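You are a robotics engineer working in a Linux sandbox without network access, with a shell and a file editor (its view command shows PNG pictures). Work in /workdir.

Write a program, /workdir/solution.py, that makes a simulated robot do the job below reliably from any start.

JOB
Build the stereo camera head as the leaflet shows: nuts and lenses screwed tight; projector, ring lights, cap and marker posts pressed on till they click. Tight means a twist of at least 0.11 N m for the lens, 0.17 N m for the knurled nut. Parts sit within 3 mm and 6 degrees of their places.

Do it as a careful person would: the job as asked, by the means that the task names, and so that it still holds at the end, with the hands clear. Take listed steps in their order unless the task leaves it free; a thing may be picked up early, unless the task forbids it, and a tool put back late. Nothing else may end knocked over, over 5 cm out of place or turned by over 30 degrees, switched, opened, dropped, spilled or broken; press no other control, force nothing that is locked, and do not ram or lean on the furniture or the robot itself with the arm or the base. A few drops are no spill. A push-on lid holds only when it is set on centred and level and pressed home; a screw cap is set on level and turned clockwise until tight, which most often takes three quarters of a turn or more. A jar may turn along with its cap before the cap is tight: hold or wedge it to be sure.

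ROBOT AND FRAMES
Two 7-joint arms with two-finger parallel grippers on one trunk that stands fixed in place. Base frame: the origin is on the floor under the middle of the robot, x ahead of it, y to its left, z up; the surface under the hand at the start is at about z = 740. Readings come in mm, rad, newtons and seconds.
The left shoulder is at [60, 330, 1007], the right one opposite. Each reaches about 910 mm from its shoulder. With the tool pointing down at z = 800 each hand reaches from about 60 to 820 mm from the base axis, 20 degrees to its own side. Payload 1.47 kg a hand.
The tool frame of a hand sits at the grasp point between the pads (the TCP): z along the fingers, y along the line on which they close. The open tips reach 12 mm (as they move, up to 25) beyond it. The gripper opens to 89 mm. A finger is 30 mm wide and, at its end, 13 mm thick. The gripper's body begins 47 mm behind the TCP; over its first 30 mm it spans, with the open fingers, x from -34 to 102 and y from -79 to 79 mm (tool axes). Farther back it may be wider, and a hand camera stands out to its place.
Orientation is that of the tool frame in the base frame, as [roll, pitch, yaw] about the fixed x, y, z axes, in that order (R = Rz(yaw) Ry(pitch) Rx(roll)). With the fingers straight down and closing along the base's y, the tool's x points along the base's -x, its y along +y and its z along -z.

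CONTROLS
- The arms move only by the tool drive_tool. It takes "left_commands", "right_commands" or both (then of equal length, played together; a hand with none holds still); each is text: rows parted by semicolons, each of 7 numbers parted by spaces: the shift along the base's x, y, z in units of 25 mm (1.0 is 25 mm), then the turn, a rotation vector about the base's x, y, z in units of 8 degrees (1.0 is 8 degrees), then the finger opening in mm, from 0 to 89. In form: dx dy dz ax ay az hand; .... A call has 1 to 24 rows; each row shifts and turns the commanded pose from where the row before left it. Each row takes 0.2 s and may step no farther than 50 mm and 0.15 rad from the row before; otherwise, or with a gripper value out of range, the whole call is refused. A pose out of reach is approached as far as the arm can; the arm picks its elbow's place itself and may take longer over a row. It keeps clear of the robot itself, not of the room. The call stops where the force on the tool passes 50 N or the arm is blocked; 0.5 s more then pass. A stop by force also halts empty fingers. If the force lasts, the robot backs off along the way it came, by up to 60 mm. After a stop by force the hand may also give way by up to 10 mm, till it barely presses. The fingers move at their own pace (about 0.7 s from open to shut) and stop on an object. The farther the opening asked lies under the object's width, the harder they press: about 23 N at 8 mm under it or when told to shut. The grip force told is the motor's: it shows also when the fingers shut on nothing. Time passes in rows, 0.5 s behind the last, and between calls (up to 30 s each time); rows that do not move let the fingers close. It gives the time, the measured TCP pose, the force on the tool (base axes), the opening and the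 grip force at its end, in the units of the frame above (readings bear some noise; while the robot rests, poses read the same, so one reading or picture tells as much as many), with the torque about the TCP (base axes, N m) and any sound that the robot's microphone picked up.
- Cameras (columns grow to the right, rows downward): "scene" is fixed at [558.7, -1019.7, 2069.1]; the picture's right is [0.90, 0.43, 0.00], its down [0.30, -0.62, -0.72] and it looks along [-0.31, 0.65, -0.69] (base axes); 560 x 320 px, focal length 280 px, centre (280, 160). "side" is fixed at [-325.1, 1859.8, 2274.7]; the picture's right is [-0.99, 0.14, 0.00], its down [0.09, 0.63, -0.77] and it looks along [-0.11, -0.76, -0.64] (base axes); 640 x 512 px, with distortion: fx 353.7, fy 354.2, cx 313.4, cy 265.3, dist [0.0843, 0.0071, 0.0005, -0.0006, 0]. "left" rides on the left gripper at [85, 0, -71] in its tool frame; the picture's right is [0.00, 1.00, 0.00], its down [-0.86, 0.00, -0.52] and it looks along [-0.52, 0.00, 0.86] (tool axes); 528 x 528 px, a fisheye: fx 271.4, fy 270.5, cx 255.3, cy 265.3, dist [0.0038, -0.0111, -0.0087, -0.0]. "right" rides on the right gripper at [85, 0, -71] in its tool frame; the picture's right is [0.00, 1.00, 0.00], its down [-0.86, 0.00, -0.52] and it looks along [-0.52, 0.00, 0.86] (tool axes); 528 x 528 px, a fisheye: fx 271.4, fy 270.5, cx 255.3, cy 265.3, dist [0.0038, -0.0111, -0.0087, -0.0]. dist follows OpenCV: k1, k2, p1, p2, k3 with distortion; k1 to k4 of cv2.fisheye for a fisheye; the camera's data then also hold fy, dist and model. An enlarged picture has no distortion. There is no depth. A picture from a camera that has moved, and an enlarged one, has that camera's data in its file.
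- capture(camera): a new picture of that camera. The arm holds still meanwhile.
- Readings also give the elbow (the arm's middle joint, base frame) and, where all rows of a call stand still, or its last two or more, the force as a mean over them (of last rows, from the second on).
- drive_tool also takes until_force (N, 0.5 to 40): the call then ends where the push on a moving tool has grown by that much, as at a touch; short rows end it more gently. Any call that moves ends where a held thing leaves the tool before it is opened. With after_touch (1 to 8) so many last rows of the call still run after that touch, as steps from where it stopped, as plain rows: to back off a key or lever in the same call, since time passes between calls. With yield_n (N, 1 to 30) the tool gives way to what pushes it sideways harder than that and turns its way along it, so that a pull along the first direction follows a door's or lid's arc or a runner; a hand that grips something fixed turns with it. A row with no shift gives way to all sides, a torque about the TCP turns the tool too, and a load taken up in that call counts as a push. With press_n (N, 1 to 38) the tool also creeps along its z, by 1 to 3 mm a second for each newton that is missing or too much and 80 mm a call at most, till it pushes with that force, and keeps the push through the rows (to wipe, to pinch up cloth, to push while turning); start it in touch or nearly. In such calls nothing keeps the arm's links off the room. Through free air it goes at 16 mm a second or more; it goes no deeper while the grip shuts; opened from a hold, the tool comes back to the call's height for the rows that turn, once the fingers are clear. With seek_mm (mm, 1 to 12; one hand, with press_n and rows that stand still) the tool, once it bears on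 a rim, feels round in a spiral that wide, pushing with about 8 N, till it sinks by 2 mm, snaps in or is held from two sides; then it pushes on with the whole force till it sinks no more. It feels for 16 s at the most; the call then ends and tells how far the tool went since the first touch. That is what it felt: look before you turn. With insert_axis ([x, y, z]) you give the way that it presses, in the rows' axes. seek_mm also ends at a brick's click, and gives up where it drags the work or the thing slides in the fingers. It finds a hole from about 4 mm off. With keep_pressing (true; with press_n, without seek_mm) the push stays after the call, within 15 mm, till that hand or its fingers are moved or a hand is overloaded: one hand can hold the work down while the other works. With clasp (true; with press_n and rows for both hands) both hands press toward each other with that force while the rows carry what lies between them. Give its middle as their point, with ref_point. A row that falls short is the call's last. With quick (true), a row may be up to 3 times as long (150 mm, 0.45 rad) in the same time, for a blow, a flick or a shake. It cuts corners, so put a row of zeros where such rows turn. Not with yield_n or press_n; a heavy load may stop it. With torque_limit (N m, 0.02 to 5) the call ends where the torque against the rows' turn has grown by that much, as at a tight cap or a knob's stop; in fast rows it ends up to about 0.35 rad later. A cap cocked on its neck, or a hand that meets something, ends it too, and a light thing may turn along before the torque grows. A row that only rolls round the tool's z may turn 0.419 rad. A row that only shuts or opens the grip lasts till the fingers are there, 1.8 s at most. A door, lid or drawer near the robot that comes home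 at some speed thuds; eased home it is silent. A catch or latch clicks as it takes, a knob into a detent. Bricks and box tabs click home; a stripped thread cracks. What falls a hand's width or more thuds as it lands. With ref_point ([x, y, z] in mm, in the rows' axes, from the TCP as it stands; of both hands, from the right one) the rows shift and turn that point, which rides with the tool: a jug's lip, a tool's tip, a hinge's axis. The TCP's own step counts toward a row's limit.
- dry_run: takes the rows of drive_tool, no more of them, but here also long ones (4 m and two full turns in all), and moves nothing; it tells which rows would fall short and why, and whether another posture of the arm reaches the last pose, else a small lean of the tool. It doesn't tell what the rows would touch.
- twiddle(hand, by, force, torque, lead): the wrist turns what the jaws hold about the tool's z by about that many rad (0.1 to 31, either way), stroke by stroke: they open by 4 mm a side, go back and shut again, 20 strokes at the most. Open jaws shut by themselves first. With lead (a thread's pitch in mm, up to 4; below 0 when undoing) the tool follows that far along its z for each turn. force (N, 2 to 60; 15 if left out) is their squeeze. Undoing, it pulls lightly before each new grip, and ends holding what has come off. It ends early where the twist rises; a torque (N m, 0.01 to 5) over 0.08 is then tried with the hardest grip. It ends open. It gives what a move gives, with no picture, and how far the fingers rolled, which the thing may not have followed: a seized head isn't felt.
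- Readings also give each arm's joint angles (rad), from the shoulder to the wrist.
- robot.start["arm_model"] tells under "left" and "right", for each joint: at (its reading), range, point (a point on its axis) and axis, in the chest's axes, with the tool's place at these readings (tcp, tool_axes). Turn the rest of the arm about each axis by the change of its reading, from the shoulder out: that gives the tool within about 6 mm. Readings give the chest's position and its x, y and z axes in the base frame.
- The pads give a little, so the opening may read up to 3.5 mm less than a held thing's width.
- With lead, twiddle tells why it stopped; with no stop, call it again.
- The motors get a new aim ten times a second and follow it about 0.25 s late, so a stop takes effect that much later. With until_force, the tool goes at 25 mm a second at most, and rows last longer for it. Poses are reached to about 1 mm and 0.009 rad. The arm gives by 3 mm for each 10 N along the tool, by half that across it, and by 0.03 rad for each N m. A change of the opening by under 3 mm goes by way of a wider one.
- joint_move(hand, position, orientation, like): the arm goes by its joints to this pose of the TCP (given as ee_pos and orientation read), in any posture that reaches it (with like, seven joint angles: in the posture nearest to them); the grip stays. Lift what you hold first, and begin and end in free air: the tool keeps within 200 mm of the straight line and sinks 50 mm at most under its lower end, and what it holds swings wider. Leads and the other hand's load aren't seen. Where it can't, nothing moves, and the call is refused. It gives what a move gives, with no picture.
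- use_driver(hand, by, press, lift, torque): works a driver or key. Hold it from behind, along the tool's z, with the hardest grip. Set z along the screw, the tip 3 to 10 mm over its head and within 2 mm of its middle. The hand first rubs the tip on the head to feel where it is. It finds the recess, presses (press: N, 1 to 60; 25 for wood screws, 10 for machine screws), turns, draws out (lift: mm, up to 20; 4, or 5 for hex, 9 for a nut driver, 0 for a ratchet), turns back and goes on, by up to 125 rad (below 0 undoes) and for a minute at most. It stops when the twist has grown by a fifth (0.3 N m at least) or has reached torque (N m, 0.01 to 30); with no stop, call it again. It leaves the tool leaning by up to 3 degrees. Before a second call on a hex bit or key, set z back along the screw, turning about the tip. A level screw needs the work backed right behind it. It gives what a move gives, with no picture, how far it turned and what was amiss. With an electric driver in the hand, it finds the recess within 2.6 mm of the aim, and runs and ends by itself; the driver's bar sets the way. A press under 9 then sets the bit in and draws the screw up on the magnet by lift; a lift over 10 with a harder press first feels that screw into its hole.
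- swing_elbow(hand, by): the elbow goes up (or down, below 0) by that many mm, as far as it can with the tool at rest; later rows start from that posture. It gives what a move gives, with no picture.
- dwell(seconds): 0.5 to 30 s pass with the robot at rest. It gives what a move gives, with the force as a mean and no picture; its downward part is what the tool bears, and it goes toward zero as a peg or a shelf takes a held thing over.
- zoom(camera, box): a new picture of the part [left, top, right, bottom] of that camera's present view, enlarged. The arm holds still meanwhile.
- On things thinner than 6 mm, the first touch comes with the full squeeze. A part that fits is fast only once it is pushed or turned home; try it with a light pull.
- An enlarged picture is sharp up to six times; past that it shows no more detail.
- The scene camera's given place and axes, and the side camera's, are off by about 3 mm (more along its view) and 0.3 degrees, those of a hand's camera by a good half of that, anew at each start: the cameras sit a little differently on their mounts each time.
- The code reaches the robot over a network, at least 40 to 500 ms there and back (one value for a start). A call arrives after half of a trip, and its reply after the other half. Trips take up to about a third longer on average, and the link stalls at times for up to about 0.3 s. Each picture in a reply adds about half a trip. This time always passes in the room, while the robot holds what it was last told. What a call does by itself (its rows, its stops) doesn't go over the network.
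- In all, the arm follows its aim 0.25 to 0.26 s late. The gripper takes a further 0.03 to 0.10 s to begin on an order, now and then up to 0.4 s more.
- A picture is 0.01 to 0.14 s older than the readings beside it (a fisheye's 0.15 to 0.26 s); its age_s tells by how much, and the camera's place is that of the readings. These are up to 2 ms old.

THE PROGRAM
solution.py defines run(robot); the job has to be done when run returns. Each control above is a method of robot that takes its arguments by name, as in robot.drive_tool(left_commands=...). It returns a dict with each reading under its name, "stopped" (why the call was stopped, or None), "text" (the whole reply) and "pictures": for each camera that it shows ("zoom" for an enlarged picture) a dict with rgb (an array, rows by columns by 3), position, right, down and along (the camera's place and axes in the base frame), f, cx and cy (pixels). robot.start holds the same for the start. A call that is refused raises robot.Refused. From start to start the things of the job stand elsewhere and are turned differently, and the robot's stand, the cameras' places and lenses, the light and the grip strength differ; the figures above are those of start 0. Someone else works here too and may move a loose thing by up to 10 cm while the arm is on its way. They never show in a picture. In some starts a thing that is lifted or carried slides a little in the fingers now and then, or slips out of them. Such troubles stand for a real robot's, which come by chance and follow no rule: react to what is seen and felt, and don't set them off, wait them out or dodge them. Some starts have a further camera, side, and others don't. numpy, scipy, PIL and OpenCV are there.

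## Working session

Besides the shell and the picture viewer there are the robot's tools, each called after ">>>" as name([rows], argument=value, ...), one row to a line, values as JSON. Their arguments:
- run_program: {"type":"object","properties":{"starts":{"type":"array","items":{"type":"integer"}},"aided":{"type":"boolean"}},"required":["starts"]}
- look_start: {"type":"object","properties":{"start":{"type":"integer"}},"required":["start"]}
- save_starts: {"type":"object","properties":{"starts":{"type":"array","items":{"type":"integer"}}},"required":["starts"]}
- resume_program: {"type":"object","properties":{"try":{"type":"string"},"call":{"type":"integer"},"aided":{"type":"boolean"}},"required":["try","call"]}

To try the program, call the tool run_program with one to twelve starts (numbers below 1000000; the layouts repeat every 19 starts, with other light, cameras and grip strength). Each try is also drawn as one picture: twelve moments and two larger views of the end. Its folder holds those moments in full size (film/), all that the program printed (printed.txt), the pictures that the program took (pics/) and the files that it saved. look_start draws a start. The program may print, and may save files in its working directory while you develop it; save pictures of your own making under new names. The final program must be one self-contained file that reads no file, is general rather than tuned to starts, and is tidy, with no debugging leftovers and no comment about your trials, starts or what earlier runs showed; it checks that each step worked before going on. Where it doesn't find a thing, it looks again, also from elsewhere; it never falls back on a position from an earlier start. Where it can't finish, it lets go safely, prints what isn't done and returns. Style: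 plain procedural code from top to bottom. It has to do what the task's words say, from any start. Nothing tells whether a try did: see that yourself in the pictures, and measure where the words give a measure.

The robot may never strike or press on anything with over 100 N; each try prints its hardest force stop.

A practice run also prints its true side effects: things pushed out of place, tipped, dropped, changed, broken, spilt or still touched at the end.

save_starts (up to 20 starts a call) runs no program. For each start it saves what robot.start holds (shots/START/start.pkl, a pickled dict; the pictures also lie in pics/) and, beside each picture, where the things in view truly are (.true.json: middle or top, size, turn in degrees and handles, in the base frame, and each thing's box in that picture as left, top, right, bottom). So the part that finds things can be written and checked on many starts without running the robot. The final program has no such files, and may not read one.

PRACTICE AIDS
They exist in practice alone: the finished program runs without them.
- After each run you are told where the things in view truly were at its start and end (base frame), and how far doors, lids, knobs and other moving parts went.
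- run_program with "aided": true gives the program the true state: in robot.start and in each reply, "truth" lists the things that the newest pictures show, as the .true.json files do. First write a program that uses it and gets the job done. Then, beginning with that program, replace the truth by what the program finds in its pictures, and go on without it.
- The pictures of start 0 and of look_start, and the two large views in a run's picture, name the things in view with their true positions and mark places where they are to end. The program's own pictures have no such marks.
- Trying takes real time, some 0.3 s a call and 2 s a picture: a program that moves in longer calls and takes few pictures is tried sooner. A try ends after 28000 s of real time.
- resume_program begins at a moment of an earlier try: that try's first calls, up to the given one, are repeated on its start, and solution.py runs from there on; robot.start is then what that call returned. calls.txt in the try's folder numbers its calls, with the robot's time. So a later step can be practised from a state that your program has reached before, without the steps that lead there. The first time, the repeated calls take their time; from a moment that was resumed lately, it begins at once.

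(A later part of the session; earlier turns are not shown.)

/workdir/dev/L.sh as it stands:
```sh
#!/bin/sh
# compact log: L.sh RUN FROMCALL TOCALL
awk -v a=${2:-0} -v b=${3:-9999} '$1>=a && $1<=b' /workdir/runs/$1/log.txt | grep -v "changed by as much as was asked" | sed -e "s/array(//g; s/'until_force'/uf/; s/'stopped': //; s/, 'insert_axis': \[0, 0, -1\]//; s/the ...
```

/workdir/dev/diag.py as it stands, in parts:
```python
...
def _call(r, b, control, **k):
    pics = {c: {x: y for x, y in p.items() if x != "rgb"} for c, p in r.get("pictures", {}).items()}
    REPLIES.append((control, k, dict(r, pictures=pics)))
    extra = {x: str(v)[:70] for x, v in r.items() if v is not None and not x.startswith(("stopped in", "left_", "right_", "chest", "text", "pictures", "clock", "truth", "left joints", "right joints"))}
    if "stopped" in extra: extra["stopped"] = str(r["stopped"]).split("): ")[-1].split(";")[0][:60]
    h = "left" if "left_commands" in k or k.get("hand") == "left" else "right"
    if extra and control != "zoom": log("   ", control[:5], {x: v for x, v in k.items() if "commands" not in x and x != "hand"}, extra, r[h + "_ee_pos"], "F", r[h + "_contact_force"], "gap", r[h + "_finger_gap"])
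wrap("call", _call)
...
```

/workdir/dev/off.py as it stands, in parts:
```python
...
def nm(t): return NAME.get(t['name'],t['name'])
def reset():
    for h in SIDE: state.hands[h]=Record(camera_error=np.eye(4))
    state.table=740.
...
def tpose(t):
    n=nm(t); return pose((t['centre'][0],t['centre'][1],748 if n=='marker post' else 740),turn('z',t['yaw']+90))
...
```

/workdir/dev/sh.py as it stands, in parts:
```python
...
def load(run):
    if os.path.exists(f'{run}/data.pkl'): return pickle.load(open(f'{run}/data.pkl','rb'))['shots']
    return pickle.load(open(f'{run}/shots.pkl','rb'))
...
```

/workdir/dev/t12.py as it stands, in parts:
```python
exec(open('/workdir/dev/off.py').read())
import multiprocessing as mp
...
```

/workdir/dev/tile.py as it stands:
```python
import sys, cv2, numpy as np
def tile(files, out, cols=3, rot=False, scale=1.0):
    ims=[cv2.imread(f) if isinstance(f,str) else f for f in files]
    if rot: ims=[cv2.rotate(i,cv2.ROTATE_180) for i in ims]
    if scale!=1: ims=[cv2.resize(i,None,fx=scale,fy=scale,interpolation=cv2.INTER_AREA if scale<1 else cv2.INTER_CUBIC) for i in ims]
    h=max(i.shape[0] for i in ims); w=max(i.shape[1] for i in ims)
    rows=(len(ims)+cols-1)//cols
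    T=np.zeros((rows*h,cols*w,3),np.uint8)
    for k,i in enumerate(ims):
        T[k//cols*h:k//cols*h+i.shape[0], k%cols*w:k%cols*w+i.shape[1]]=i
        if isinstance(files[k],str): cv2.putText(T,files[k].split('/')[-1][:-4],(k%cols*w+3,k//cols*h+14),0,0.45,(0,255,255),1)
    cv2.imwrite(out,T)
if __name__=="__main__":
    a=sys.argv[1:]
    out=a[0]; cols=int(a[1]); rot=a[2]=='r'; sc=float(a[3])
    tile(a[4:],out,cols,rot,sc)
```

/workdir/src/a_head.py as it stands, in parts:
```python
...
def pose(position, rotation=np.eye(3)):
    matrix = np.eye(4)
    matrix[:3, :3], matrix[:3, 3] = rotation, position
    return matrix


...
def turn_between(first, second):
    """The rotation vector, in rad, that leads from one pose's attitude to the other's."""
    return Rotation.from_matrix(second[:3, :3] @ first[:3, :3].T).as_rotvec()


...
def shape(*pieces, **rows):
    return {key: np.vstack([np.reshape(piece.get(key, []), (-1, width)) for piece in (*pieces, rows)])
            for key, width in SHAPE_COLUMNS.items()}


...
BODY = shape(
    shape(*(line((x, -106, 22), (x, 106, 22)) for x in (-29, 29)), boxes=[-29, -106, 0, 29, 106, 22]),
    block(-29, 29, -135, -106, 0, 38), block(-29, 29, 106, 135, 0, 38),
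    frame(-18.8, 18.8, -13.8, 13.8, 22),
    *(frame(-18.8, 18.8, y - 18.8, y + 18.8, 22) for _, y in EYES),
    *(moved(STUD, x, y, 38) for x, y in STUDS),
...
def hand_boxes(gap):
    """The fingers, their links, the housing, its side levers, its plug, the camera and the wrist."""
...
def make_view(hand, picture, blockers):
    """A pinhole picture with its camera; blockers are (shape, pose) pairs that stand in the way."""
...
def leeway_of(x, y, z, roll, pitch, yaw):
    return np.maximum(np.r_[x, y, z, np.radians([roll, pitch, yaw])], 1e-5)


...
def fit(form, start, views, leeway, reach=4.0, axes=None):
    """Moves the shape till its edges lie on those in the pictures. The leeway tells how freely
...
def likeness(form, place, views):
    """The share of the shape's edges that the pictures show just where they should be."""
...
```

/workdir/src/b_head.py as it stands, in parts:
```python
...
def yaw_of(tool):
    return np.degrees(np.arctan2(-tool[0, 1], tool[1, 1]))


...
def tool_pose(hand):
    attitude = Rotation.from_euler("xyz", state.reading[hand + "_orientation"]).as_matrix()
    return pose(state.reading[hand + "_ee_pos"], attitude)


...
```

```bash
cd /workdir && dev/L.sh 021_start4 0 9999 200 | head -230
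```

```text
 0 0 == projector (0, 0)
 1 4 drive {} {'left hand out of reach, approached as far as the arm can': "row 14 (row 14: the arm would meet the robot's body; short by 2.0 mm a"} [354.1, 258.8, 1100.3] F [0.1, 0.2, 0.0] gap 88.6
 2 4 drive {} {'left hand out of reach, approached as far as the arm can': "row 1 (row 1: the arm would meet the robot's body; short by 2.0 mm and"} [353.9, 259.2, 1100.6] F [-0.5, 0.7, -0.4] gap 88.6
 8 9 drive {} {'left hand out of reach, approached as far as the arm can': "row 1 (row 1: the arm would meet the robot's body; short by 32.0 mm an"} [353.9, 259.3, 1100.6] F [0.3, 0.5, 1.4] gap 88.6
 17 47 drive {} {'left hand out of reach, approached as far as the arm can': 'row 6 (row 6: joint 2, 7 at its end (1 is at the shoulder); short by 1'} [257.9, 164.8, 900.2] F [0.4, 0.0, -0.1] gap 88.6
 27 64 cameras [[ 0.1, -1.2, -1.8, -0.1, 0.1, 0. ]), [ 0.8, -0.5, -1.1, -0.1, -0.1, 0.1])]
 40 110 stock 14 body [445.9 89.7 741.5] -0.2
 40 110 plan ('left', 15, (90, 0, 0, 1), 'at', [376.5, 370.4, 740.1]), 'yaw', 149, '->', 90, 52, 52)
 43 142 thing 0.76 moved [-1.5 1.1 0.3] E [-0. -1.5 -0.4] yaw 148.0 tilt 0
 45 144 thing 0.79 moved [ 0.1 -0.1 0.5] E [-0.1 -1.4 -0.9] yaw 148.0 tilt 0
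 53 154 load 0.63 slid [1.4 0.3 0.5] [-0.8 0.5 -0. ] E [-2. -1.2 -1.4] yaw 90.0 tilt 0
 53 154 body 0.79 moved [ 0.8 0.6 -0.1] 0.09 E [-1.7 -0.3 -1.3] yaw -90.0 tilt 0
 53 154 seat 0.79 shift [0. 0.]
 54 156 rel [-0. 0. 17.7] 0.4 {uf: 4}
 55 159 rel [0.2 0.5 6.6] 0.2 {uf: 3}
 55 159 entered True
 56 160 drive {uf: 6} {'heard': 'snap'} [444.8, 90.3, 790.4] F [0.0, 0.3, 3.4] gap 35.9
 56 160 rel [-0.5 0.2 0. ] 0.6 {uf: 6}
 56 160 pushed True
 59 163 body 0.82 moved [-0.1 -0.1 0.2] 0.02 E [-1.6 -0.2 -1.5] yaw -90.0 tilt 0
 59 163 inspect 0.78 height 0.2 off [0.1 0.5] E [-1.7 -0.7 -1.7] yaw 90.0 tilt 0
 59 163 == camera module (0, -64)
 59 163 plan ('right', 17, (0, 0, 0, 1), 'at', [ 304.5, -190.2, 740. ]), 'yaw', -107, '->', -90, 52, 52)
 63 170 thing 0.82 moved [-1.1 -0.9 0.9] E [ 0.6 1.1 -0.9] yaw -18.0 tilt 0
 65 172 thing 0.85 moved [ 0.3 -0.1 1. ] E [ 0.2 1.2 -1.8] yaw -18.0 tilt 0
 73 182 load 0.82 slid [-1.6 0.6 0.2] [-0.9 0.2 0. ] E [ 0.6 1.1 -2.5] yaw 0.0 tilt 1
 73 182 body 0.83 moved [-2.3 -0.8 0.4] 0.03 E [ 0.7 0.7 -2. ] yaw -90.0 tilt 0
 73 182 seat 0.83 shift [0. 0.]
 74 184 rel [-1.2 -0.7 17.9] 0.3 {uf: 4}
 75 185 rel [ 0.2 -0.1 17.5] 0.3 {uf: 4}
 76 187 rel [-0.5 -0.6 7.1] 0.3 {uf: 3}
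 76 187 entered True
 77 189 rel [-0.2 -0.2 -0.3] 0.1 {uf: 6}
 77 189 pushed True
 80 192 body 0.75 moved [ 0.3 0.4 -0. ] -0.0 E [ 0.4 0.3 -1.9] yaw -90.0 tilt 0
 80 192 inspect 0.86 height 0.1 off [ 0.4 -0.2] E [ 0. 0.4 -2. ] yaw 0.0 tilt 0
 80 192 == camera module (0, 64)
 80 192 plan ('left', 10, (0, 0, 0, 1), 'at', [555.1, 298.9, 741.2]), 'yaw', 105, '->', 90, 52, 52)
 84 199 thing 0.86 moved [-0.3 1.2 0.2] E [-1.8 -1. -1.4] yaw 16.0 tilt 0
 86 201 thing 0.86 moved [-0.1 -0.2 -0. ] E [-1.7 -0.8 -1.4] yaw 16.0 tilt 0
 94 211 load 0.77 slid [1.6 0.9 0.2] [ 0.4 -0.3 0. ] E [-1.8 -0.8 -1.2] yaw 0.0 tilt 1
 94 211 body 0.85 moved [ 2. 0.5 -0.3] -0.18 E [-1.6 -0.2 -1.6] yaw -90.0 tilt 0
 94 211 seat 0.85 shift [ 0. -0.]
 95 213 rel [ 0.3 0.7 16. ] 0.4 {uf: 4}
 96 214 rel [ 0.9 0.7 17.5] 0.4 {uf: 4}
 97 215 rel [ 0.8 0.6 17.2] 0.3 {uf: 4}
 98 216 rel [-0.5 0.3 17.6] 0.3 {uf: 4}
 99 218 rel [-0.4 0.3 11.1] 0.1 stop {uf: 3}
 100 228 drive {'press_n': 6, 'seek_mm': 3} {'it sank and bears again, or is held from two sides', 'went': '[-2.3, 2.1, 0.2]'} [442.8, 156.8, 791.4] F [0.3, -0.7, -0.3] gap 35.8
 100 228 rel [-3. 2.2 0. ] 0.6 stop {'press_n': 6}
 100 228 entered True
 100 228 pushed True
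 103 231 body 0.76 moved [-1.9 1.4 0.1] 0.84 E [-1.7 -0.7 -1.7] yaw -89.0 tilt 0
 103 231 inspect 0.87 height -0.0 off [0.2 0.5] E [-1. -0.2 -1.6] yaw 1.0 tilt 0
 103 231 == face plate (0, 0)
 103 231 raked [0. 0. 0.] 0.0
 103 231 plan ('left', 12, (90, 0, 0, 1), 'at', [562. , 88.4, 741.8]), 'yaw', 91, '->', 91, 70, 74)
 107 235 thing 0.93 moved [0.4 1.2 0.4] E [-1.4 -0.5 -2.2] yaw -89.0 tilt 0
 109 238 thing 0.91 moved [-0.1 -0.4 -0.4] E [-1.3 -0.2 -1.8] yaw -89.0 tilt 0
 115 245 load 0.94 slid [ 1.6 0.2 -0.4] [ 0.3 -0.4 0. ] E [-1.5 -0.2 -1.6] yaw -89.0 tilt 1
 115 245 body 0.87 moved [ 0.4 -0.2 -0.8] 1.1 E [-2.1 -0.5 -0.9] yaw -89.0 tilt 0
 115 245 seat 0.87 shift [-0. 0.]
 116 249 rel [-0.6 0.5 23.2] 0.1 {uf: 4}
 117 250 rel [-0.5 0.5 22.7] 0.1 {uf: 4}
 118 251 rel [ 0.2 0.2 23.4] 0.1 {uf: 4}
 119 253 rel [ 0.6 -0.4 12.7] 0.3 {uf: 3}
 119 253 entered True
 120 255 rel [ 0.3 -0.6 6.8] 0.3 {uf: 6}
 121 257 rel [ 0.6 -0.3 1.1] 0.0 stop {uf: 6}
 121 257 pushed True
 124 259 body 0.51 moved [0.3 0.1 1.3] 0.91 E [-2.4 -0.6 -2.2] yaw -89.0 tilt 0
 124 259 inspect 0.93 height 0.8 off [ 0.5 -0.6] E [-1.9 -0. -2.9] yaw -89.0 tilt 0
 124 259 == nut (8, -120.3)
 124 259 plan ('right', 10, (0, 0, 0, 1), 'at', [ 407.1, -191.3, 740. ]), 'yaw', -105, '->', -89, 41, 41)
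 128 268 thing 0.78 moved [-1. -1.7 0.2] E [ 0.9 2. -0.7] yaw 73.0 tilt 0
 130 271 thing 0.77 moved [-0.5 0.3 0.2] E [ 1.5 1.7 -0.9] yaw 73.0 tilt 0
 137 278 load 0.8 slid [-0.7 1.5 2.5] [-1.2 -0. 0. ] E [ 0.6 0.6 -2.6] yaw 89.0 tilt 0
 137 278 body 0.8 moved [-1.3 -1.1 0.5] 0.21 E [-1.1 0.5 -2.6] yaw -89.0 tilt 0
 137 278 seat 0.47 shift [0.1 0.1]
 138 280 rel [-0.4 -0. 11.6] 0.2 {uf: 4}
 139 282 rel [-0.6 0.3 6.7] 0.1 stop {uf: 3}
 139 282 entered True
 142 284 body 0.79 moved [-0.6 -0.3 0.1] 0.39 E [-0.4 0.8 -2.8] yaw -89.0 tilt 0
 142 284 inspect 0.71 height 7.5 off [-0.2 1. ] E [ 0.9 0. -3.8] yaw 89.0 tilt 0
 142 284 plan ('right', 3, (0, 0, 0, 1), 'at', [452.1, -29. , 796.3]), 'yaw', -90, '->', -90, 41, 41)
 144 286 thing 0.81 moved [ 0.1 0.3 -0.1] E [ 0.8 -0.3 -3.7] yaw 89.0 tilt 0
 146 288 thing 0.79 moved [-0.1 -0.1 -0.1] E [ 1. -0.2 -3.7] yaw 89.0 tilt 0
 164 352 drive {'torque_limit': 0.1375} {'the torque grew by the amount asked'} [451.8, -28.9, 821.2] F [-2.6, 0.5, -0.6] gap 24.2
 165 363 twidd {'by': 4, 'lead': 1.0, 'torque': 0.25} {'the twist at the wrist rose to the torque asked for', 'fingers rolled': '0.035', 'strokes': '2'} [451.8, -28.8, 821.2] F [0.1, 0.1, 0.0] gap 35.
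 165 363 tight True calls 16
 168 366 body 0.71 moved [ 0.6 -0.4 0.1] 0.22 E [-1. 0.2 -2.9] yaw -89.0 tilt 0
 168 366 inspect 0.77 height 0.6 off [-0.4 0.6] E [ 1. 0.9 -3. ] yaw 65.0 tilt 0
 168 366 == nut (8, 120.3)
 168 366 plan ('left', 4, (0, 0, 0, 1), 'at', [463. , 261.8, 740. ]), 'yaw', 90, '->', 105, 41, 41)
 172 373 thing 0.81 moved [0.1 2. 0.1] E [-2.1 -1.8 -0.7] yaw -99.0 tilt 0
 174 375 thing 0.78 moved [-0.6 0.4 -0. ] E [-1.5 -2.2 -0.6] yaw -99.0 tilt 0
 181 382 load 0.76 slid [ 2. -0.4 1.5] [-1.5 -0.7 0. ] E [-1.7 -0.7 -1. ] yaw -77.0 tilt 0
 181 382 body 0.85 moved [ 1. 1.3 -0.6] 0.51 E [-2. -1. -2.3] yaw -89.0 tilt 0
 181 382 seat 0.26 shift [0. 0.]
 182 384 rel [-0.9 -1.3 11.5] 0.3 {uf: 4}
 183 385 rel [-0.2 -0.1 11.9] 0.3 {uf: 4}
 184 387 rel [0.2 0.1 5.9] 0.3 stop {uf: 3}
 184 387 entered True
 187 390 body 0.8 moved [ 0.6 -1.1 -0.3] 0.43 E [-1.6 0. -2.1] yaw -90.0 tilt 0
 187 390 inspect 0.76 height 5.2 off [-0.8 0.3] E [-0.9 -0.6 -0.7] yaw -77.0 tilt 0
 187 390 plan ('left', 0, (0, 0, 0, 1), 'at', [451.9, 210.6, 793.2]), 'yaw', 120, '->', 105, 41, 41)
 189 392 thing 0.74 moved [-0.7 0.7 0. ] E [-0.1 -1.3 -0.7] yaw -77.0 tilt 0
 191 394 thing 0.75 moved [0.7 0.2 0.1] E [-0.8 -1.5 -0.8] yaw -77.0 tilt 0
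 209 463 drive {'torque_limit': 0.1375} {'the torque grew by the amount asked'} [451.8, 211.5, 816.2] F [0.2, -0.2, 0.3] gap 23.8
 210 475 twidd {'by': 4, 'lead': 1.0, 'torque': 0.25} {'the twist at the wrist rose to the torque asked for', 'fingers rolled': '0.035', 'strokes': '2'} [451.6, 211.5, 815.8] F [0.0, -0.3, 1.0] gap 36
 210 475 tight True calls 16
 213 477 body 0.72 moved [-1. 2.2 0.1] -0.15 E [-0.6 -0.2 -2.2] yaw -90.0 tilt 0
 213 477 inspect 0.76 height -1.0 off [-1. -0.5] E [ 0.1 0. -0.6] yaw -106.0 tilt 0
 213 477 == lens (0, -64)
 213 477 plan ('left', 13, (0, 0, 0, 1), 'at', [394.9, 264.6, 740. ]), 'yaw', 120, '->', 90, 48, 48)
 216 485 thing 0.73 moved [-0.8 1.7 0.7] E [-1.1 -1.4 -1.2] yaw 172.0 tilt 0
 218 488 thing 0.82 moved [-0.2 -0.5 0.5] E [-0.9 -0.8 -1.7] yaw 172.0 tilt 0
 226 497 load 0.71 slid [1.7 0.1 0.9] [ 0.5 0.1 -0. ] E [-1.3 -0. -2.3] yaw 139.0 tilt 1
 226 497 body 0.84 moved [ 1.8 -0.3 0.5] 0.06 E [-2.3 0.1 -2.7] yaw -90.0 tilt 0
 226 497 seat 0.79 shift [-0.4 -0. ]
 227 499 rel [0.3 0.7 8.4] 0.0 {uf: 4}
 228 500 rel [0.3 0.8 8.2] 0.1 {uf: 4}
 229 501 rel [-0.3 -0.5 8.1] 0.1 {uf: 4}
 230 502 rel [0.3 0.6 7.9] 0.2 {uf: 4}
 231 504 rel [0.1 0.8 1.5] 0.1 stop {uf: 3}
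 231 504 entered True
 234 506 body 0.79 moved [-0.2 0.2 -0.2] 0.14 E [-2.1 -0.1 -2.5] yaw -90.0 tilt 0
 234 506 inspect 0.83 height 1.0 off [-0.3 0.9] E [-2. -1. -1.5] yaw 140.0 tilt 0
 234 506 plan ('left', 3, (0, 0, 0, 1), 'at', [446., 29., 789.]), 'yaw', 90, '->', 90, 48, 48)
 237 509 thing 0.86 moved [0.1 0.2 0.1] E [-2.1 -1.2 -1.6] yaw 140.0 tilt 0
 239 511 thing 0.86 moved [-0.2 -0.3 0.1] E [-1.9 -0.9 -1.7] yaw 140.0 tilt 0
 249 544 drive {'torque_limit': 0.09350000000000001} {'the torque grew by the amount asked'} [444.7, 28.6, 827.0] F [-0.4, -0.8, 0.8] gap 31.3
 250 555 twidd {'by': 4, 'lead': 0.75, 'torque': 0.17} {'the twist at the wrist rose to the torque asked for', 'fingers rolled': '0.035', 'strokes': '2'} [444.9, 28.5, 827.0] F [-0.5, -0.4, 0.8] gap 4
 250 555 tight True calls 8
 253 558 body 0.75 moved [ 0.1 -0.5 0.1] 0.0 E [-2.2 0.4 -2.6] yaw -90.0 tilt 0
 253 558 inspect 0.82 height -0.9 off [-0.1 0.3] E [-2.1 0. -1.7] yaw 140.0 tilt 0
 253 558 == lens (0, 64)
 253 558 plan ('right', 30, (0, 0, 0, 1), 'at', [ 539.6, -249.7, 741.1]), 'yaw', -123, '->', -75, 48, 48)
 257 565 !! back off <run_path>.Trouble: the lens is not where it was score 0.04
 269 578 stock [('ring', [382, -88], 0), ('ring', [675, 181], 0), ('lens', [574, -306], 0), ('mark', [312, 149], 0), ('mark', [310, 91], 0), ('mark', [310, 31], 0), ('cap', [592, -91], 0)] body [445.6
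 269 578 plan ('right', 33, (0, 0, 0, 1), 'at', [ 573.9, -305.9, 740.4]), 'yaw', -120, '->', -75, 48, 48)
 272 600 thing 0.75 moved [-1.5 0.1 0.5] E [ 0.5 0.8 -1.3] yaw -175.0 tilt 0
 274 602 thing 0.73 moved [0. 0.3 0.5] E [ 0.5 0.5 -1.9] yaw -175.0 tilt 0
 282 613 load 0.76 slid [-0.7 0.5 1.6] [0.3 0.2 0. ] E [ 0.8 0.1 -2.6] yaw -130.0 tilt 0
 282 613 body 0.78 moved [-1.3 -0.5 0.5] 0.2 E [-0.3 1. -2.4] yaw -90.0 tilt 0
 282 613 seat 0.79 shift [0. 0.4]
 283 616 rel [-0.4 -0.4 8.5] 0.3 {uf: 4}
 284 618 rel [-1. -0.2 2.6] 0.3 stop {uf: 3}
 284 618 entered True
 287 620 body 0.62 moved [ 0.3 0.5 -0. ] 0.02 E [-0.5 0.5 -2.3] yaw -90.0 tilt 0
 287 620 inspect 0.78 height 2.2 off [-0.8 -0.2] E [ 0.3 0.7 -2.6] yaw -129.0 tilt 0
 287 620 plan ('left', 0, (0, 0, 0, 1), 'at', [443.7, 155.3, 790.1]), 'yaw', 105, '->', 105, 48, 48)
 291 628 thing 0.85 moved [ 1. 0.6 -0.2] E [-0.8 0.1 -2.4] yaw -129.0 tilt 0
 293 630 thing 0.84 moved [ 0.3 0.1 -0.3] E [-1.1 0. -2.1] yaw -129.0 tilt 0
 303 662 drive {'torque_limit': 0.09350000000000001} {'the torque grew by the amount asked'} [444.8, 155.9, 826.1] F [0.9, 0.2, 0.2] gap 31.4
 304 674 twidd {'by': 4, 'lead': 0.75, 'torque': 0.17} {'the twist at the wrist rose to the torque asked for', 'fingers rolled': '0.035', 'strokes': '2'} [445.1, 156.2, 826.2] F [0.2, 0.9, 0.2] gap 47
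 304 674 tight True calls 8
 307 676 body 0.75 moved [ 1. -0.4 -0.1] 0.12 E [-1.5 0.9 -2.3] yaw -90.0 tilt 0
 307 676 inspect 0.83 height -1.2 off [-0.3 0.5] E [-1.1 0.4 -1. ] yaw -128.0 tilt 0
 307 676 == cap (0, 0)
 307 676 plan ('right', 38, (0, 0, 0, 1), 'at', [591.9, -90.6, 740.7]), 'yaw', -105, '->', -75, 45, 36)
 312 686 thing 0.8 moved [-2.4 -0.7 0.3] E [ 0.5 1.3 -1.2] yaw -110.0 tilt 0
 314 688 thing 0.79 moved [-0.1 0.2 0.3] E [ 0.6 1.1 -1.6] yaw -110.0 tilt 0
 322 697 load 0.81 slid [-1. -0.3 0.1] [-1.2 -0.3 0. ] E [ 0.5 1.3 -2.1] yaw -81.0 tilt 0
 322 697 body 0.76 moved [-2.1 -0.2 -0.9] -0.02 E [ 0.6 1.1 -1.3] yaw -90.0 tilt 0
 322 697 seat 0.37 shift [ 0. -0.]
 323 699 rel [ 0.5 0.5 12.1] 0.3 {uf: 4}
 324 700 rel [ 0.8 0.2 12. ] 0.3 {uf: 4}
 325 701 rel [ 1. 0.1 13.2] 0.2 {uf: 4}
 326 702 rel [ 0.9 0.1 13. ] 0.2 {uf: 4}
 327 705 rel [-0.2 -0.3 1.7] 0.2 stop {uf: 3}
 327 705 entered True
 328 706 rel [-0.4 -0.3 0.6] 0.3 {uf: 6}
 329 708 rel [-0.1 0.1 0.2] 0.3 {uf: 10}
 330 709 drive {uf: 14} {'heard': 'snap'} [444.5, 91.0, 816.0] F [-3.5, -6.8, 16.2] gap 28.7
 330 709 rel [ 0.2 -0.4 -0.9] 0.3 {uf: 14}
 330 709 pushed True
 333 712 body 0.64 moved [0.7 0.7 0.5] 0.09 E [-0.2 0.4 -1.9] yaw -90.0 tilt 0
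 333 712 inspect 0.85 height -0.1 off [-0.2 -0.2] E [ 0.1 0.6 -1.6] yaw -81.0 tilt 0
 333 712 == ring light (0, -64)
 333 712 plan ('right', 10, (0, 0, 0, 1), 'at', [382.5, -87.8, 740.6]), 'yaw', -90, '->', -90, 70, 70)
 337 718 thing 0.73 moved [-1.1 -1.2 1.1] E [ 0.6 1. -1.7] yaw -90.0 tilt 0
 339 721 thing 0.89 moved [0.3 0.8 0.9] E [ 0.3 0.2 -2.6] yaw -90.0 tilt 0
 346 728 load 0.85 slid [-0.3 -0.1 0.3] [0.3 0.1 0. ] E [ 0. 0.8 -2.6] yaw -90.0 tilt 0
 346 728 body 0.78 moved [ 0.1 -0.2 0.1] -0.02 E [-0.3 0.6 -1.9] yaw -90.0 tilt 0
 346 728 seat 0.69 shift [-0.2 0.2]
 347 731 rel [-0.3 -0.1 40.8] 0.1 {uf: 4}
 348 733 rel [-0.8 -0.2 31. ] 0.1 {uf: 3}
 348 733 entered True
 349 735 rel [-0.2 -0.2 5.3] 0.1 {uf: 6}
 350 737 rel [ 0.7 -0.8 1.5] 0.2 stop {uf: 6}
 350 737 pushed True
 353 739 body 0.67 moved [-0.5 0.4 0. ] 0.1 E [ 0.3 0.2 -1.9] yaw -90.0 tilt 0
 353 739 inspect 0.84 height 1.4 off [ 0.8 -0.4] E [ 0.4 0.6 -2.4] yaw -90.0 tilt 0
 353 739 == ring light (0, 64)
 353 739 plan ('left', 12, (0, 0, 0, 1), 'at', [675.1, 181.4, 740.5]), 'yaw', 120, '->', 105, 70, 70)
 357 749 thing 0.9 moved [-1.2 1.3 1. ] E [-0.9 -0.7 -1.5] yaw -96.0 tilt 0
 359 752 thing 0.89 moved [ 0.3 -0.2 0.6] E [-1.2 -0.5 -2.1] yaw -96.0 tilt 0
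 366 760 load 0.85 slid [ 1.6 0. -0. ] [ 0. -0.2 0. ] E [-1.6 -0.2 -1.9] yaw -111.0 tilt 0
 366 760 body 0.79 moved [ 1.8 0.5 -0.2] -0.28 E [-1.5 -0.2 -1.8] yaw -90.0 tilt 0
 366 760 seat 0.73 shift [-0.4 0.3]
 367 762 rel [ 1.4 -0.6 41.8] 0.1 {uf: 4}
 368 763 rel [ 1.2 -0.7 41.6] 0.1 {uf: 4}
 369 764 rel [ 0. -0.6 41.3] 0.1 {uf: 4}
 370 765 rel [ 0.2 -0.5 41.3] 0.1 {uf: 4}
 371 767 rel [ 0.2 -0.3 32.4] 0.1 {uf: 3}
 371 767 entered True
 372 769 rel [-1. 0.1 6.5] 0.1 {uf: 6}
 373 771 rel [ 0.5 -0.7 0.7] 0.1 stop {uf: 6}
 373 771 pushed True
 376 774 body 0.71 moved [-0.2 0.4 0. ] 0.26 E [-1.3 -0.6 -1.8] yaw -90.0 tilt 0
 376 774 inspect 0.85 height 1.0 off [ 0.9 -0.6] E [-0.9 -0.1 -1.8] yaw -111.0 tilt 0
 376 774 == marker post (50, -30)
 376 774 plan ('left', 10, (0, 0, 0, 1), 'at', [310.2, 91. , 748.5]), 'yaw', 90, '->', 105, 35, 35)
 379 780 thing 0.76 moved [1.3 0.3 0.2] E [-1.5 -1.3 -0.2] yaw 90.0 tilt 0
 381 783 thing 0.76 moved [-0.1 0.1 0.3] E [-1.4 -1.5 -0.4] yaw 90.0 tilt 0
 389 792 load 0.71 slid [-0.4 -0. 0.5] [-0.1 1.6 -0. ] E [-1.3 -1.7 -0.7] yaw 105.0 tilt 2
 389 792 body 0.74 moved [ 0.4 -0.4 0.4] 0.18 E [-1.8 -0.2 -2.1] yaw -90.0 tilt 0
 389 792 seat 0.55 shift [-0.2 0.3]
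 390 794 rel [ 1.3 -0.1 12.9] 0.2 {uf: 4}
 391 795 rel [ 0.2 -0.2 13.6] 0.4 {uf: 4}
 392 798 rel [-0.1 0.8 2.3] 0.1 {uf: 3}
 392 798 entered True
 393 799 rel [-0.3 0.7 0.1] 0.1 {uf: 6}
 394 800 drive {uf: 10} {'heard': 'snap'} [493.1, 63.8, 831.9] F [-0.5, 1.9, 7.7] gap 17.6
 394 800 rel [-0.5 0.8 -0.9] 0.1 {uf: 10}
 394 800 pushed True
 397 803 body 0.75 moved [ 0.1 -0.1 0.3] 0.19 E [-1.9 -0.1 -2.4] yaw -90.0 tilt 0
 397 803 inspect 0.69 height -1.0 off [-0.8 0.5] E [-1.2 -0.8 -1. ] yaw 105.0 tilt 0
 397 803 end cpu 132
```

```bash
cd /workdir && grep -c snap runs/021_start4/log.txt; grep snap runs/021_start4/log.txt | cut -c1-220; ls runs/021_start4 | head -20; ls runs/021_start4/pics | head -40; cat runs/021_start4/pics/$(ls runs/021_start4/pics | grep json | sed -n 12p); head -30 runs/021_start4/calls.txt | cut -c1-200
```

```text
5
  56   160     drive {'until_force': 6} {'heard': 'snap'} [444.8, 90.3, 790.4] F [0.0, 0.3, 3.4] gap 35.9
 330   709     drive {'until_force': 14} {'heard': 'snap'} [444.5, 91.0, 816.0] F [-3.5, -6.8, 16.2] gap 28.7
 350   737     drive {'until_force': 6} {'stopped': 'the force on the tool changed by as much as was asked', 'heard': 'snap'} [444.9, 27.4, 814.7] F [3.1, 1.2, -2.1] gap 54.4
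 373   771     drive {'until_force': 6} {'stopped': 'the force on the tool changed by as much as was asked', 'heard': 'snap'} [444.4, 156.3, 814.2] F [2.8, -2.2, 0.0] gap 53.7
 394   800     drive {'until_force': 10} {'heard': 'snap'} [493.1, 63.8, 831.9] F [-0.5, 1.9, 7.7] gap 17.6
calls.txt
film
film.png
log.txt
pics
printed.txt
replies.pkl
solution.py
000_left.json
000_left.png
000_right.json
000_right.png
000_scene.json
000_scene.png
000_side.json
000_side.png
005_zoom.json
005_zoom.png
006_zoom.json
006_zoom.png
007_zoom.json
007_zoom.png
008_zoom.json
008_zoom.png
011_zoom.json
011_zoom.png
013_zoom.json
013_zoom.png
014_zoom.json
014_zoom.png
015_zoom.json
015_zoom.png
019_zoom.json
019_zoom.png
021_zoom.json
021_zoom.png
024_zoom.json
024_zoom.png
028_zoom.json
028_zoom.png
030_zoom.json
030_zoom.png
033_zoom.json
033_zoom.png
039_zoom.json
039_zoom.png
040_zoom.json
040_zoom.png
{"position": [491.6, -190.9, 1194.1], "right": [0.1739, 0.9847, 0.0005], "down": [0.8436, -0.1491, 0.5158], "along": [0.508, -0.0893, -0.8567], "f": 519.1, "cx": 50.1, "cy": 431.3, "age_s": 0.185}1 3.5 s drive_tool
2 4.3 s drive_tool
3 6.7 s drive_tool
4 6.9 s zoom
5 7.2 s zoom
6 7.4 s zoom
7 7.7 s zoom
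8 8.7 s drive_tool
9 11.7 s drive_tool
10 11.9 s zoom
11 12.1 s zoom
12 12.3 s zoom
13 12.7 s zoom
14 42.2 s drive_tool
15 44.7 s drive_tool
16 44.9 s zoom
17 46.9 s drive_tool
18 47.0 s zoom
19 50.2 s drive_tool
20 50.4 s zoom
21 53.5 s drive_tool
22 56.9 s drive_tool
23 57.1 s zoom
24 60.5 s drive_tool
25 60.7 s zoom
26 63.9 s drive_tool
27 64.1 s zoom
28 96.4 s drive_tool
29 101.9 s drive_tool
30 103.4 s drive_tool
```

```bash
cd /workdir && dev/L.sh 021_start17 0 9999 190 | head -130
```

```text
 0 0 == projector (0, 0)
 27 75 cameras [[ 0.7, -0.5, -0.6, -0.3, 0.1, -0.3]), [-0.3, -1. , 1.8, -0.1, -0.1, -0.1])]
 27 75 stock 14 body [593.2 39.9 740. ] 0.1
 27 75 plan ('left', 18, (0, 0, 0, 1), 'at', [466. , 302.8, 740.5]), 'yaw', 132, '->', -180, 42, 42)
 30 103 thing 0.78 moved [ 3.2 -3. 0.2] E [-0.2 3.2 -0.6] yaw -138.0 tilt 0
 32 105 thing 0.8 moved [ 0.1 -0.2 0.2] E [-0.4 3.5 -0.8] yaw -138.0 tilt 0
 40 116 load 0.74 slid [-1.2 -1.5 -0.4] [ 0.4 -0.5 -0.6] E [-2.2 2.3 -0.9] yaw -90.0 tilt 1
 40 116 body 0.81 moved [ 4.1 -1.6 0.9] 0.18 E [-2.3 1.6 -0.9] yaw -90.0 tilt 0
 40 116 seat 0.81 shift [0. 0.]
 41 119 rel [-0.2 0.1 17. ] 0.1 {uf: 4}
 42 121 rel [-0. 0.4 12.5] 0.1 stop {uf: 3}
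 43 124 drive {'press_n': 6, 'seek_mm': 3} {'it sank and bears again, or is held from two sides', 'went': '[-0.8, -0.2, -12.4]', 'heard': 'snap'} [598.6, 40.1, 791.5] F [0.9, 0.7, 0.4] gap 2
 43 124 rel [-0.6 0.3 -0.6] 0.7 stop {'press_n': 6}
 43 124 entered True
 43 124 pushed True
 46 127 body 0.79 moved [0.4 0.3 0.5] 0.22 E [-2.7 1.3 -1.5] yaw -90.0 tilt 0
 46 127 inspect 0.72 height -0.7 off [-1.7 -0. ] E [-1. 1.3 -0.7] yaw -90.0 tilt 0
 46 127 == camera module (0, -64)
 46 127 plan ('right', 14, (0, 0, 0, 1), 'at', [ 650.6, -259.3, 739.9]), 'yaw', -113, '->', -90, 52, 52)
 50 136 thing 0.85 moved [-0.5 -0.2 0.3] E [ 0.8 0.5 -0.2] yaw -113.0 tilt 0
 52 138 thing 0.86 moved [ 0.3 -0.2 0.3] E [ 0.5 0.7 -0.5] yaw -113.0 tilt 0
 60 148 load 0.79 slid [-0.7 -0.2 0.4] [-0.2 0.2 0.4] E [ 0.4 0.5 -0.5] yaw -90.0 tilt 0
 60 148 body 0.81 moved [-3.6 1.4 -0.7] 0.24 E [ 1. -0.1 -0.8] yaw -90.0 tilt 0
 60 148 seat 0.81 shift [-0. 0.]
 61 151 rel [-0.3 1.2 17.3] 0.4 {uf: 4}
 62 152 rel [ 0. 1.1 17.8] 0.4 {uf: 4}
 63 153 rel [ 0.7 -0.3 17.6] 0.1 {uf: 4}
 64 154 rel [-0.1 1.1 17.2] 0.1 {uf: 4}
 65 156 rel [-0.3 -0.1 6.8] 0.1 {uf: 3}
 65 156 entered True
 66 158 rel [-0.3 -0.7 0.2] 0.0 {uf: 6}
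 66 158 pushed True
 69 161 body 0.71 moved [ 0.1 -0.2 0.1] 0.11 E [ 0.9 0.2 -0.9] yaw -90.0 tilt 0
 69 161 inspect 0.87 height -0.1 off [-0.6 -0.4] E [ 1.3 0.6 -0.8] yaw -90.0 tilt 0
 69 161 == camera module (0, 64)
 69 161 plan ('left', 34, (0, 14, 0, 0.65), 'at', [767.2, 211.1, 739.9]), 'yaw', -173, '->', 90, 52, 52)
 73 171 !! back off <run_path>.Trouble: the camera module is not where it was score 0.34
 86 187 stock [('face', [759, -13], 0), ('ring', [667, 351], 0), ('ring', [454, -107], 0), ('came', [767, 211], 0), ('lens', [669, -184], 0), ('lens', [659, 218], 0), ('mark', [458, -20], 0)
 86 187 plan ('left', 34, (0, 14, 0, 0.65), 'at', [767. , 210.7, 739.9]), 'yaw', -173, '->', 90, 52, 52)
 90 216 thing 0.78 moved [ 2.9 -1.8 0.4] E [-0.9 2.1 -0.3] yaw 7.0 tilt 0
 92 218 thing 0.79 moved [ 0.3 -0.2 0.5] E [-1.2 2.4 -0.8] yaw 7.0 tilt 0
 100 230 load 0.88 slid [-1.2 -1.2 0.6] [-0.2 -0. -0. ] E [ 0.7 2.7 -1.3] yaw -90.0 tilt 1
 100 230 body 0.78 moved [ 1.3 -2.7 0.5] 0.12 E [ 0.8 2.4 -1.4] yaw -90.0 tilt 0
 100 230 seat 0.78 shift [0. 0.]
 101 232 rel [ 0.2 0.4 17.4] 0.1 {uf: 4}
 102 234 rel [ 0.1 0.5 12.3] 0.1 stop {uf: 3}
 103 240 drive {'press_n': 6, 'seek_mm': 3} {'it sank and bears again, or is held from two sides', 'went': '[-1.8, 1.4, 0.3]'} [593.6, 108.1, 793.6] F [0.6, 0.3, 2.1] gap 36.1
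 103 240 rel [-1.3 1. 0.4] 0.5 stop {'press_n': 6}
 103 240 entered True
 103 240 pushed True
 106 243 body 0.75 moved [-0.6 0. -0.1] 0.2 E [ 1.3 3.4 -1.4] yaw -90.0 tilt 0
 106 243 inspect 0.84 height 0.1 off [-0.6 0.5] E [ 1.2 2.9 -1.4] yaw -90.0 tilt 0
 106 243 == face plate (0, 0)
 111 253 thing 0.86 moved [ 1.5 0. -0.1] E [ 0.2 -0. -1.2] yaw 89.0 tilt 0
 113 257 thing 0.84 moved [-0.3 0.6 0. ] E [ 0.5 -0.6 -1.2] yaw 89.0 tilt 0
 117 264 thing 0.84 moved [-3.1 1.4 0.1] E [ 1.3 -0.2 -1.3] yaw 88.0 tilt 0
 117 264 raked [-50.6 3.2 -0. ] -0.2
 117 264 plan ('right', 55, (270, 0, 40, 1), 'at', [708.7, -9.8, 741.3]), 'yaw', 88, '->', -90, 74, 74)
 121 272 thing 0.9 moved [ 0.7 -0.4 -0.8] E [ 0.6 0.2 -0.5] yaw 88.0 tilt 0
 123 275 thing 0.88 moved [0.2 0.6 0.3] E [ 0.4 -0.4 -0.7] yaw 88.0 tilt 0
 130 288 load 0.91 slid [-0.8 0.6 0.8] [-0.4 0.3 0.3] E [ 0.7 0.6 -1.3] yaw -90.0 tilt 0
 130 288 body 0.8 moved [-0.2 3.1 -0.8] -0.02 E [ 1.6 0.3 -0.6] yaw -90.0 tilt 0
 130 288 seat 0.8 shift [-0. 0.]
 131 293 rel [ 0.5 0.1 23.5] 0.5 {uf: 4}
 132 295 rel [ 0.7 0.8 15.1] 0.1 stop {uf: 3}
 132 295 entered True
 133 296 rel [-0.3 0.9 5.9] 0.2 {uf: 6}
 134 298 rel [-0.1 1. 1.2] 0.1 {uf: 6}
 134 298 pushed True
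 137 302 body 0.53 moved [ 0.1 -0.2 -0.2] 0.55 E [ 1.5 0.5 -0.4] yaw -90.0 tilt 0
 137 302 inspect 0.85 height 0.9 off [-0.3 0.8] E [ 0.8 0.7 -1.3] yaw -90.0 tilt 0
 137 302 == nut (8, -120.3)
 137 302 plan ('right', 8, (0, 0, 0, 1), 'at', [ 493.4, -166.2, 740.2]), 'yaw', -90, '->', -104, 41, 41)
 141 309 thing 0.82 moved [ 0.9 -1. 0.1] E [ 0.7 0.1 -0.8] yaw 9.0 tilt 0
 143 312 thing 0.8 moved [-0.6 -0.1 0.1] E [ 1.3 0.3 -0.9] yaw 9.0 tilt 0
 150 320 load 0.81 slid [-0.7 1.4 1.7] [-0.5 -0.5 -0. ] E [ 0.9 -0.7 -2.2] yaw -5.0 tilt 1
 150 320 body 0.73 moved [-1.1 0.2 0.6] 0.05 E [ 2.6 0.3 -1. ] yaw -90.0 tilt 0
 150 320 seat 0.5 shift [1.2 0.4]
 151 322 rel [-2.1 1.1 11.5] 0.2 {uf: 4}
 152 323 rel [-0.6 0.6 11.6] 0.2 {uf: 4}
 153 324 rel [-0.3 -0.3 12.2] 0.2 {uf: 4}
 154 326 rel [-0.9 -0.6 9.8] 0.4 stop {uf: 3}
 155 344 drive {'press_n': 6, 'seek_mm': 3} {'went': '[-5.6, -5.3, -0.7]'} [596.6, -86.5, 822.0] F [1.2, -2.9, 6.2] gap 23.7
 155 344 rel [-5.8 -5.9 6.9] 0.7 {'press_n': 6}
 155 344 entered True
 158 347 !! back off <run_path>.Trouble: the body is not where it was score 0.29
 177 389 stock [('ring', [667, 351], 0), ('ring', [454, -107], 0), ('lens', [669, -184], 0), ('lens', [659, 218], 0), ('mark', [458, 40], 0), ('mark', [458, -20], 0), ('mark', [458, 100], 0)
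 177 389 plan ('left', 36, (0, 7, 0, 1), 'at', [541.5, 378.8, 740. ]), 'yaw', 135, '->', 89, 41, 41)
 181 406 thing 0.76 moved [ 3.7 -2.5 0.1] E [-0.2 2.7 -0.6] yaw -98.0 tilt 0
 183 409 thing 0.7 moved [-0.1 0. 0.1] E [-0.1 2.7 -0.6] yaw -98.0 tilt 0
 188 419 drive {} {'left hand out of reach, approached as far as the arm can': 'row 14 (row 14: joint 1 at its end (1 is at the shoulder); short by 9.'} [595.7, -75.9, 841.4] F [0.2, -0.3, -
 190 419 load 0.81 slid [-0.9 -1.7 2.9] [0.3 0. 0. ] E [ 1.2 3.4 -2.5] yaw -143.0 tilt 1
 190 419 body 0.61 moved [ 2. -0.3 0.2] -1.3 E [ 0.4 0.2 -1.2] yaw -91.0 tilt 0
 190 419 seat 0.06 shift [0. 0.]
 191 421 rel [-1.7 6.6 25.2] 0.4 stop {uf: 4}
 192 423 rel [-1.8 6.5 25.2] 0.4 stop {uf: 3}
 193 440 drive {'press_n': 6, 'seek_mm': 3} {'left hand out of reach, approached as far as the arm can': 'row 2 (row 2: joint 1 at its end (1 is at the shoulder); short by 0.0 ', 'went': '[3
 193 440 rel [ 1.6 6.8 25.1] 0.3 {'press_n': 6}
 193 440 entered False
 194 441 drive {} {'left hand out of reach, approached as far as the arm can': 'row 1 (row 1: joint 1 at its end (1 is at the shoulder); short by 9.0 '} [598.7, -76.2, 838.7] F [1.6, 1.9, 5.
 196 441 load 0.8 slid [-0.3 0.2 -0.1] [-0.1 -0.2 -0. ] E [ 1.3 3.6 -2.8] yaw -142.0 tilt 0
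 196 441 body 0.61 moved [-1.5 -1.7 0.5] -1.05 E [ 1.9 1.9 -1.7] yaw -91.0 tilt 0
 196 441 seat 0.0 shift [0. 0.]
 197 444 rel [ 0.9 7.7 24.5] 0.4 stop {uf: 4}
 198 445 rel [ 0.2 7.1 24.5] 0.4 stop {uf: 3}
 199 462 drive {'press_n': 6, 'seek_mm': 3} {'left hand out of reach, approached as far as the arm can': 'row 2 (row 2: joint 1 at its end (1 is at the shoulder); short by 0.0 ', 'went': '[2
 199 462 rel [ 3.3 8.1 24.4] 0.3 {'press_n': 6}
 199 462 entered False
 200 464 drive {} {'left hand out of reach, approached as far as the arm can': 'row 1 (row 1: joint 1 at its end (1 is at the shoulder); short by 12.0'} [600.4, -75.7, 838.5] F [-1.8, 1.0, 5
 202 464 load 0.8 slid [ 0.2 0.4 -1.3] [-2. -0.4 0. ] E [ 0.5 3.4 -1.2] yaw -140.0 tilt 1
 202 464 body 0.63 moved [ 0. -0.2 0.3] -1.0 E [ 1.9 2.1 -2. ] yaw -91.0 tilt 0
 202 464 seat 0.0 shift [0. 0.]
 203 466 drive {uf: 4} {'left hand out of reach, approached as far as the arm can': 'row 1 (row 1: joint 1 at its end (1 is at the shoulder); short by 3.0 '} [600.6, -75.9, 838.5] F [-3.6, -
 203 466 rel [ 3.8 8.7 22.7] 2.1 {uf: 4}
 204 467 rel [ 3.8 8.6 22.7] 2.1 {uf: 4}
 205 468 drive {uf: 4} {'left hand out of reach, approached as far as the arm can': 'row 1 (row 1: joint 1 at its end (1 is at the shoulder); short by 4.0 '} [600.7, -75.9, 838.5] F [-2.6, 0
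 205 468 rel [ 3.9 8.6 22.7] 2.1 {uf: 4}
 206 469 rel [ 4. 8.6 22.7] 2.1 {uf: 4}
 207 470 rel [ 4. 9.1 22.7] 2.0 stop {uf: 3}
 208 487 drive {'press_n': 6, 'seek_mm': 3} {'left hand out of reach, approached as far as the arm can': 'row 2 (row 2: joint 1 at its end (1 is at the shoulder); short by 0.0 ', 'went': '[3
 208 487 rel [ 8.2 9.9 22.8] 2.3 {'press_n': 6}
 208 487 entered False
 208 487 !! back off <run_path>.Trouble: the nut does not go into its place score 0.0
 233 538 stock [('ring', [667, 351], 0), ('ring', [454, -107], 0), ('lens', [669, -184], 0), ('lens', [659, 218], 0), ('mark', [459, -20], 0), ('mark', [458, 40], 0), ('mark', [458, 100], 0)
 233 538 plan ('left', 36, (0, 7, 0, 1), 'at', [540.9, 378.2, 740. ]), 'yaw', 135, '->', 89, 41, 41)
 237 552 thing 0.71 moved [ 3.2 -2.4 -0. ] E [-0.1 3.2 -0.5] yaw -97.0 tilt 0
 239 554 thing 0.73 moved [0.1 0.4 0. ] E [-0.2 2.8 -0.5] yaw -97.0 tilt 0
 244 565 drive {} {'left hand out of reach, approached as far as the arm can': 'row 14 (row 14: joint 1 at its end (1 is at the shoulder); short by 11'} [595.9, -74.8, 844.3] F [0.3, -0.1, -
 246 565 load 0.79 slid [-0.8 -0.9 1.3] [-1.5 -1.1 -0. ] E [ 1. 2.4 -1. ] yaw -143.0 tilt 0
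 246 565 body 0.62 moved [ 0.8 -1.6 0.2] -1.1 E [ 1.6 1.6 -1.4] yaw -91.0 tilt 0
```

```bash
mkdir -p /workdir/dev && cd /workdir && cat > dev/rep.py <<'EOF'
exec(open('/workdir/dev/off.py').read())
import json,os
def replay(run):
    """-> start, list of (call number, control, args, reply with rgb for zooms)"""
    d=f'/workdir/runs/{run}'
    start,R=pickle.load(open(d+'/replies.pkl','rb'))
    files=sorted(glob.glob(d+'/pics/*_zoom.png'),key=lambda f:int(os.path.basename(f).split('_')[0])); k=0; out=[]
    for n,(c,a,r) in enumerate(R,1):
        if c=='zoom':
            r['file']=files[k]; k+=1
        out.append((n,c,a,r))
    return start,out
def toolof(r,h): return pose(r[h+'_ee_pos'],Rotation.from_euler('xyz',r[h+'_orientation']).as_matrix())
def viewof(a,r):
    h=a['camera']; p=dict(r['pictures']['zoom']); p['rgb']=cv2.imread(r['file'])[:,:,::-1]
    return make_view(h,p,[(shape(boxes=hand_boxes(r[h+'_finger_gap'])[:6]),toolof(r,h))])
def truth(r,name): return [t for t in r.get('truth') or [] if nm(t)==name]
EOF
cat > dev/t13.py <<'EOF'
exec(open('/workdir/dev/rep.py').read())
for run in ('021_start4','021_start17'):
    start,R=replay(run); reset()
    Z=[(n,a,r) for n,c,a,r in R if c=='zoom']
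    tb=tpose(truth(start,'body')[0]); print(run,truth(start,'body'))
    for n,a,r in Z[:14]:
        v=viewof(a,r); h=a['camera']
        t=truth(r,'body')
        if not t: continue
        p=fit(BODY,tb,[v],leeway_of(10,10,10,2,2,2),6.)
        # equivalent camera error
        E=np.linalg.inv(v.mount)@tb@np.linalg.inv(p)@v.mount
        print(n,h,'yaw',round(yaw_of(toolof(r,h))),toolof(r,h)[:3,3].round(),'age',r['pictures']['zoom'].get('age_s'),'like',round(likeness(BODY,p,[v]),2),'est-true',(p-tb)[:3,3],np.degrees(turn_between(tb,p)),'in cam',v.mount[:3,:3].T@(p-tb)[:3,3], 'dist',round(np.linalg.norm(v.mount[:3,3]-tb[:3,3])))
EOF
export OMP_NUM_THREADS=1 OPENBLAS_NUM_THREADS=1; python3 dev/t13.py
```

```text
021_start4 [{'name': 'stereo head body', 'centre': [445.0, 90.0, 767.0], 'size': [270.0, 122.0, 54.0], 'yaw': -90.0, 'tilt': 0, 'foot_top_z': [740.0, 793.0]}]Traceback (most recent call last):
  File "/workdir/dev/t13.py", line 7, in <module>
    v=viewof(a,r); h=a['camera']
  File "<string>", line 16, in viewof
KeyError: 'left_finger_gap'
```

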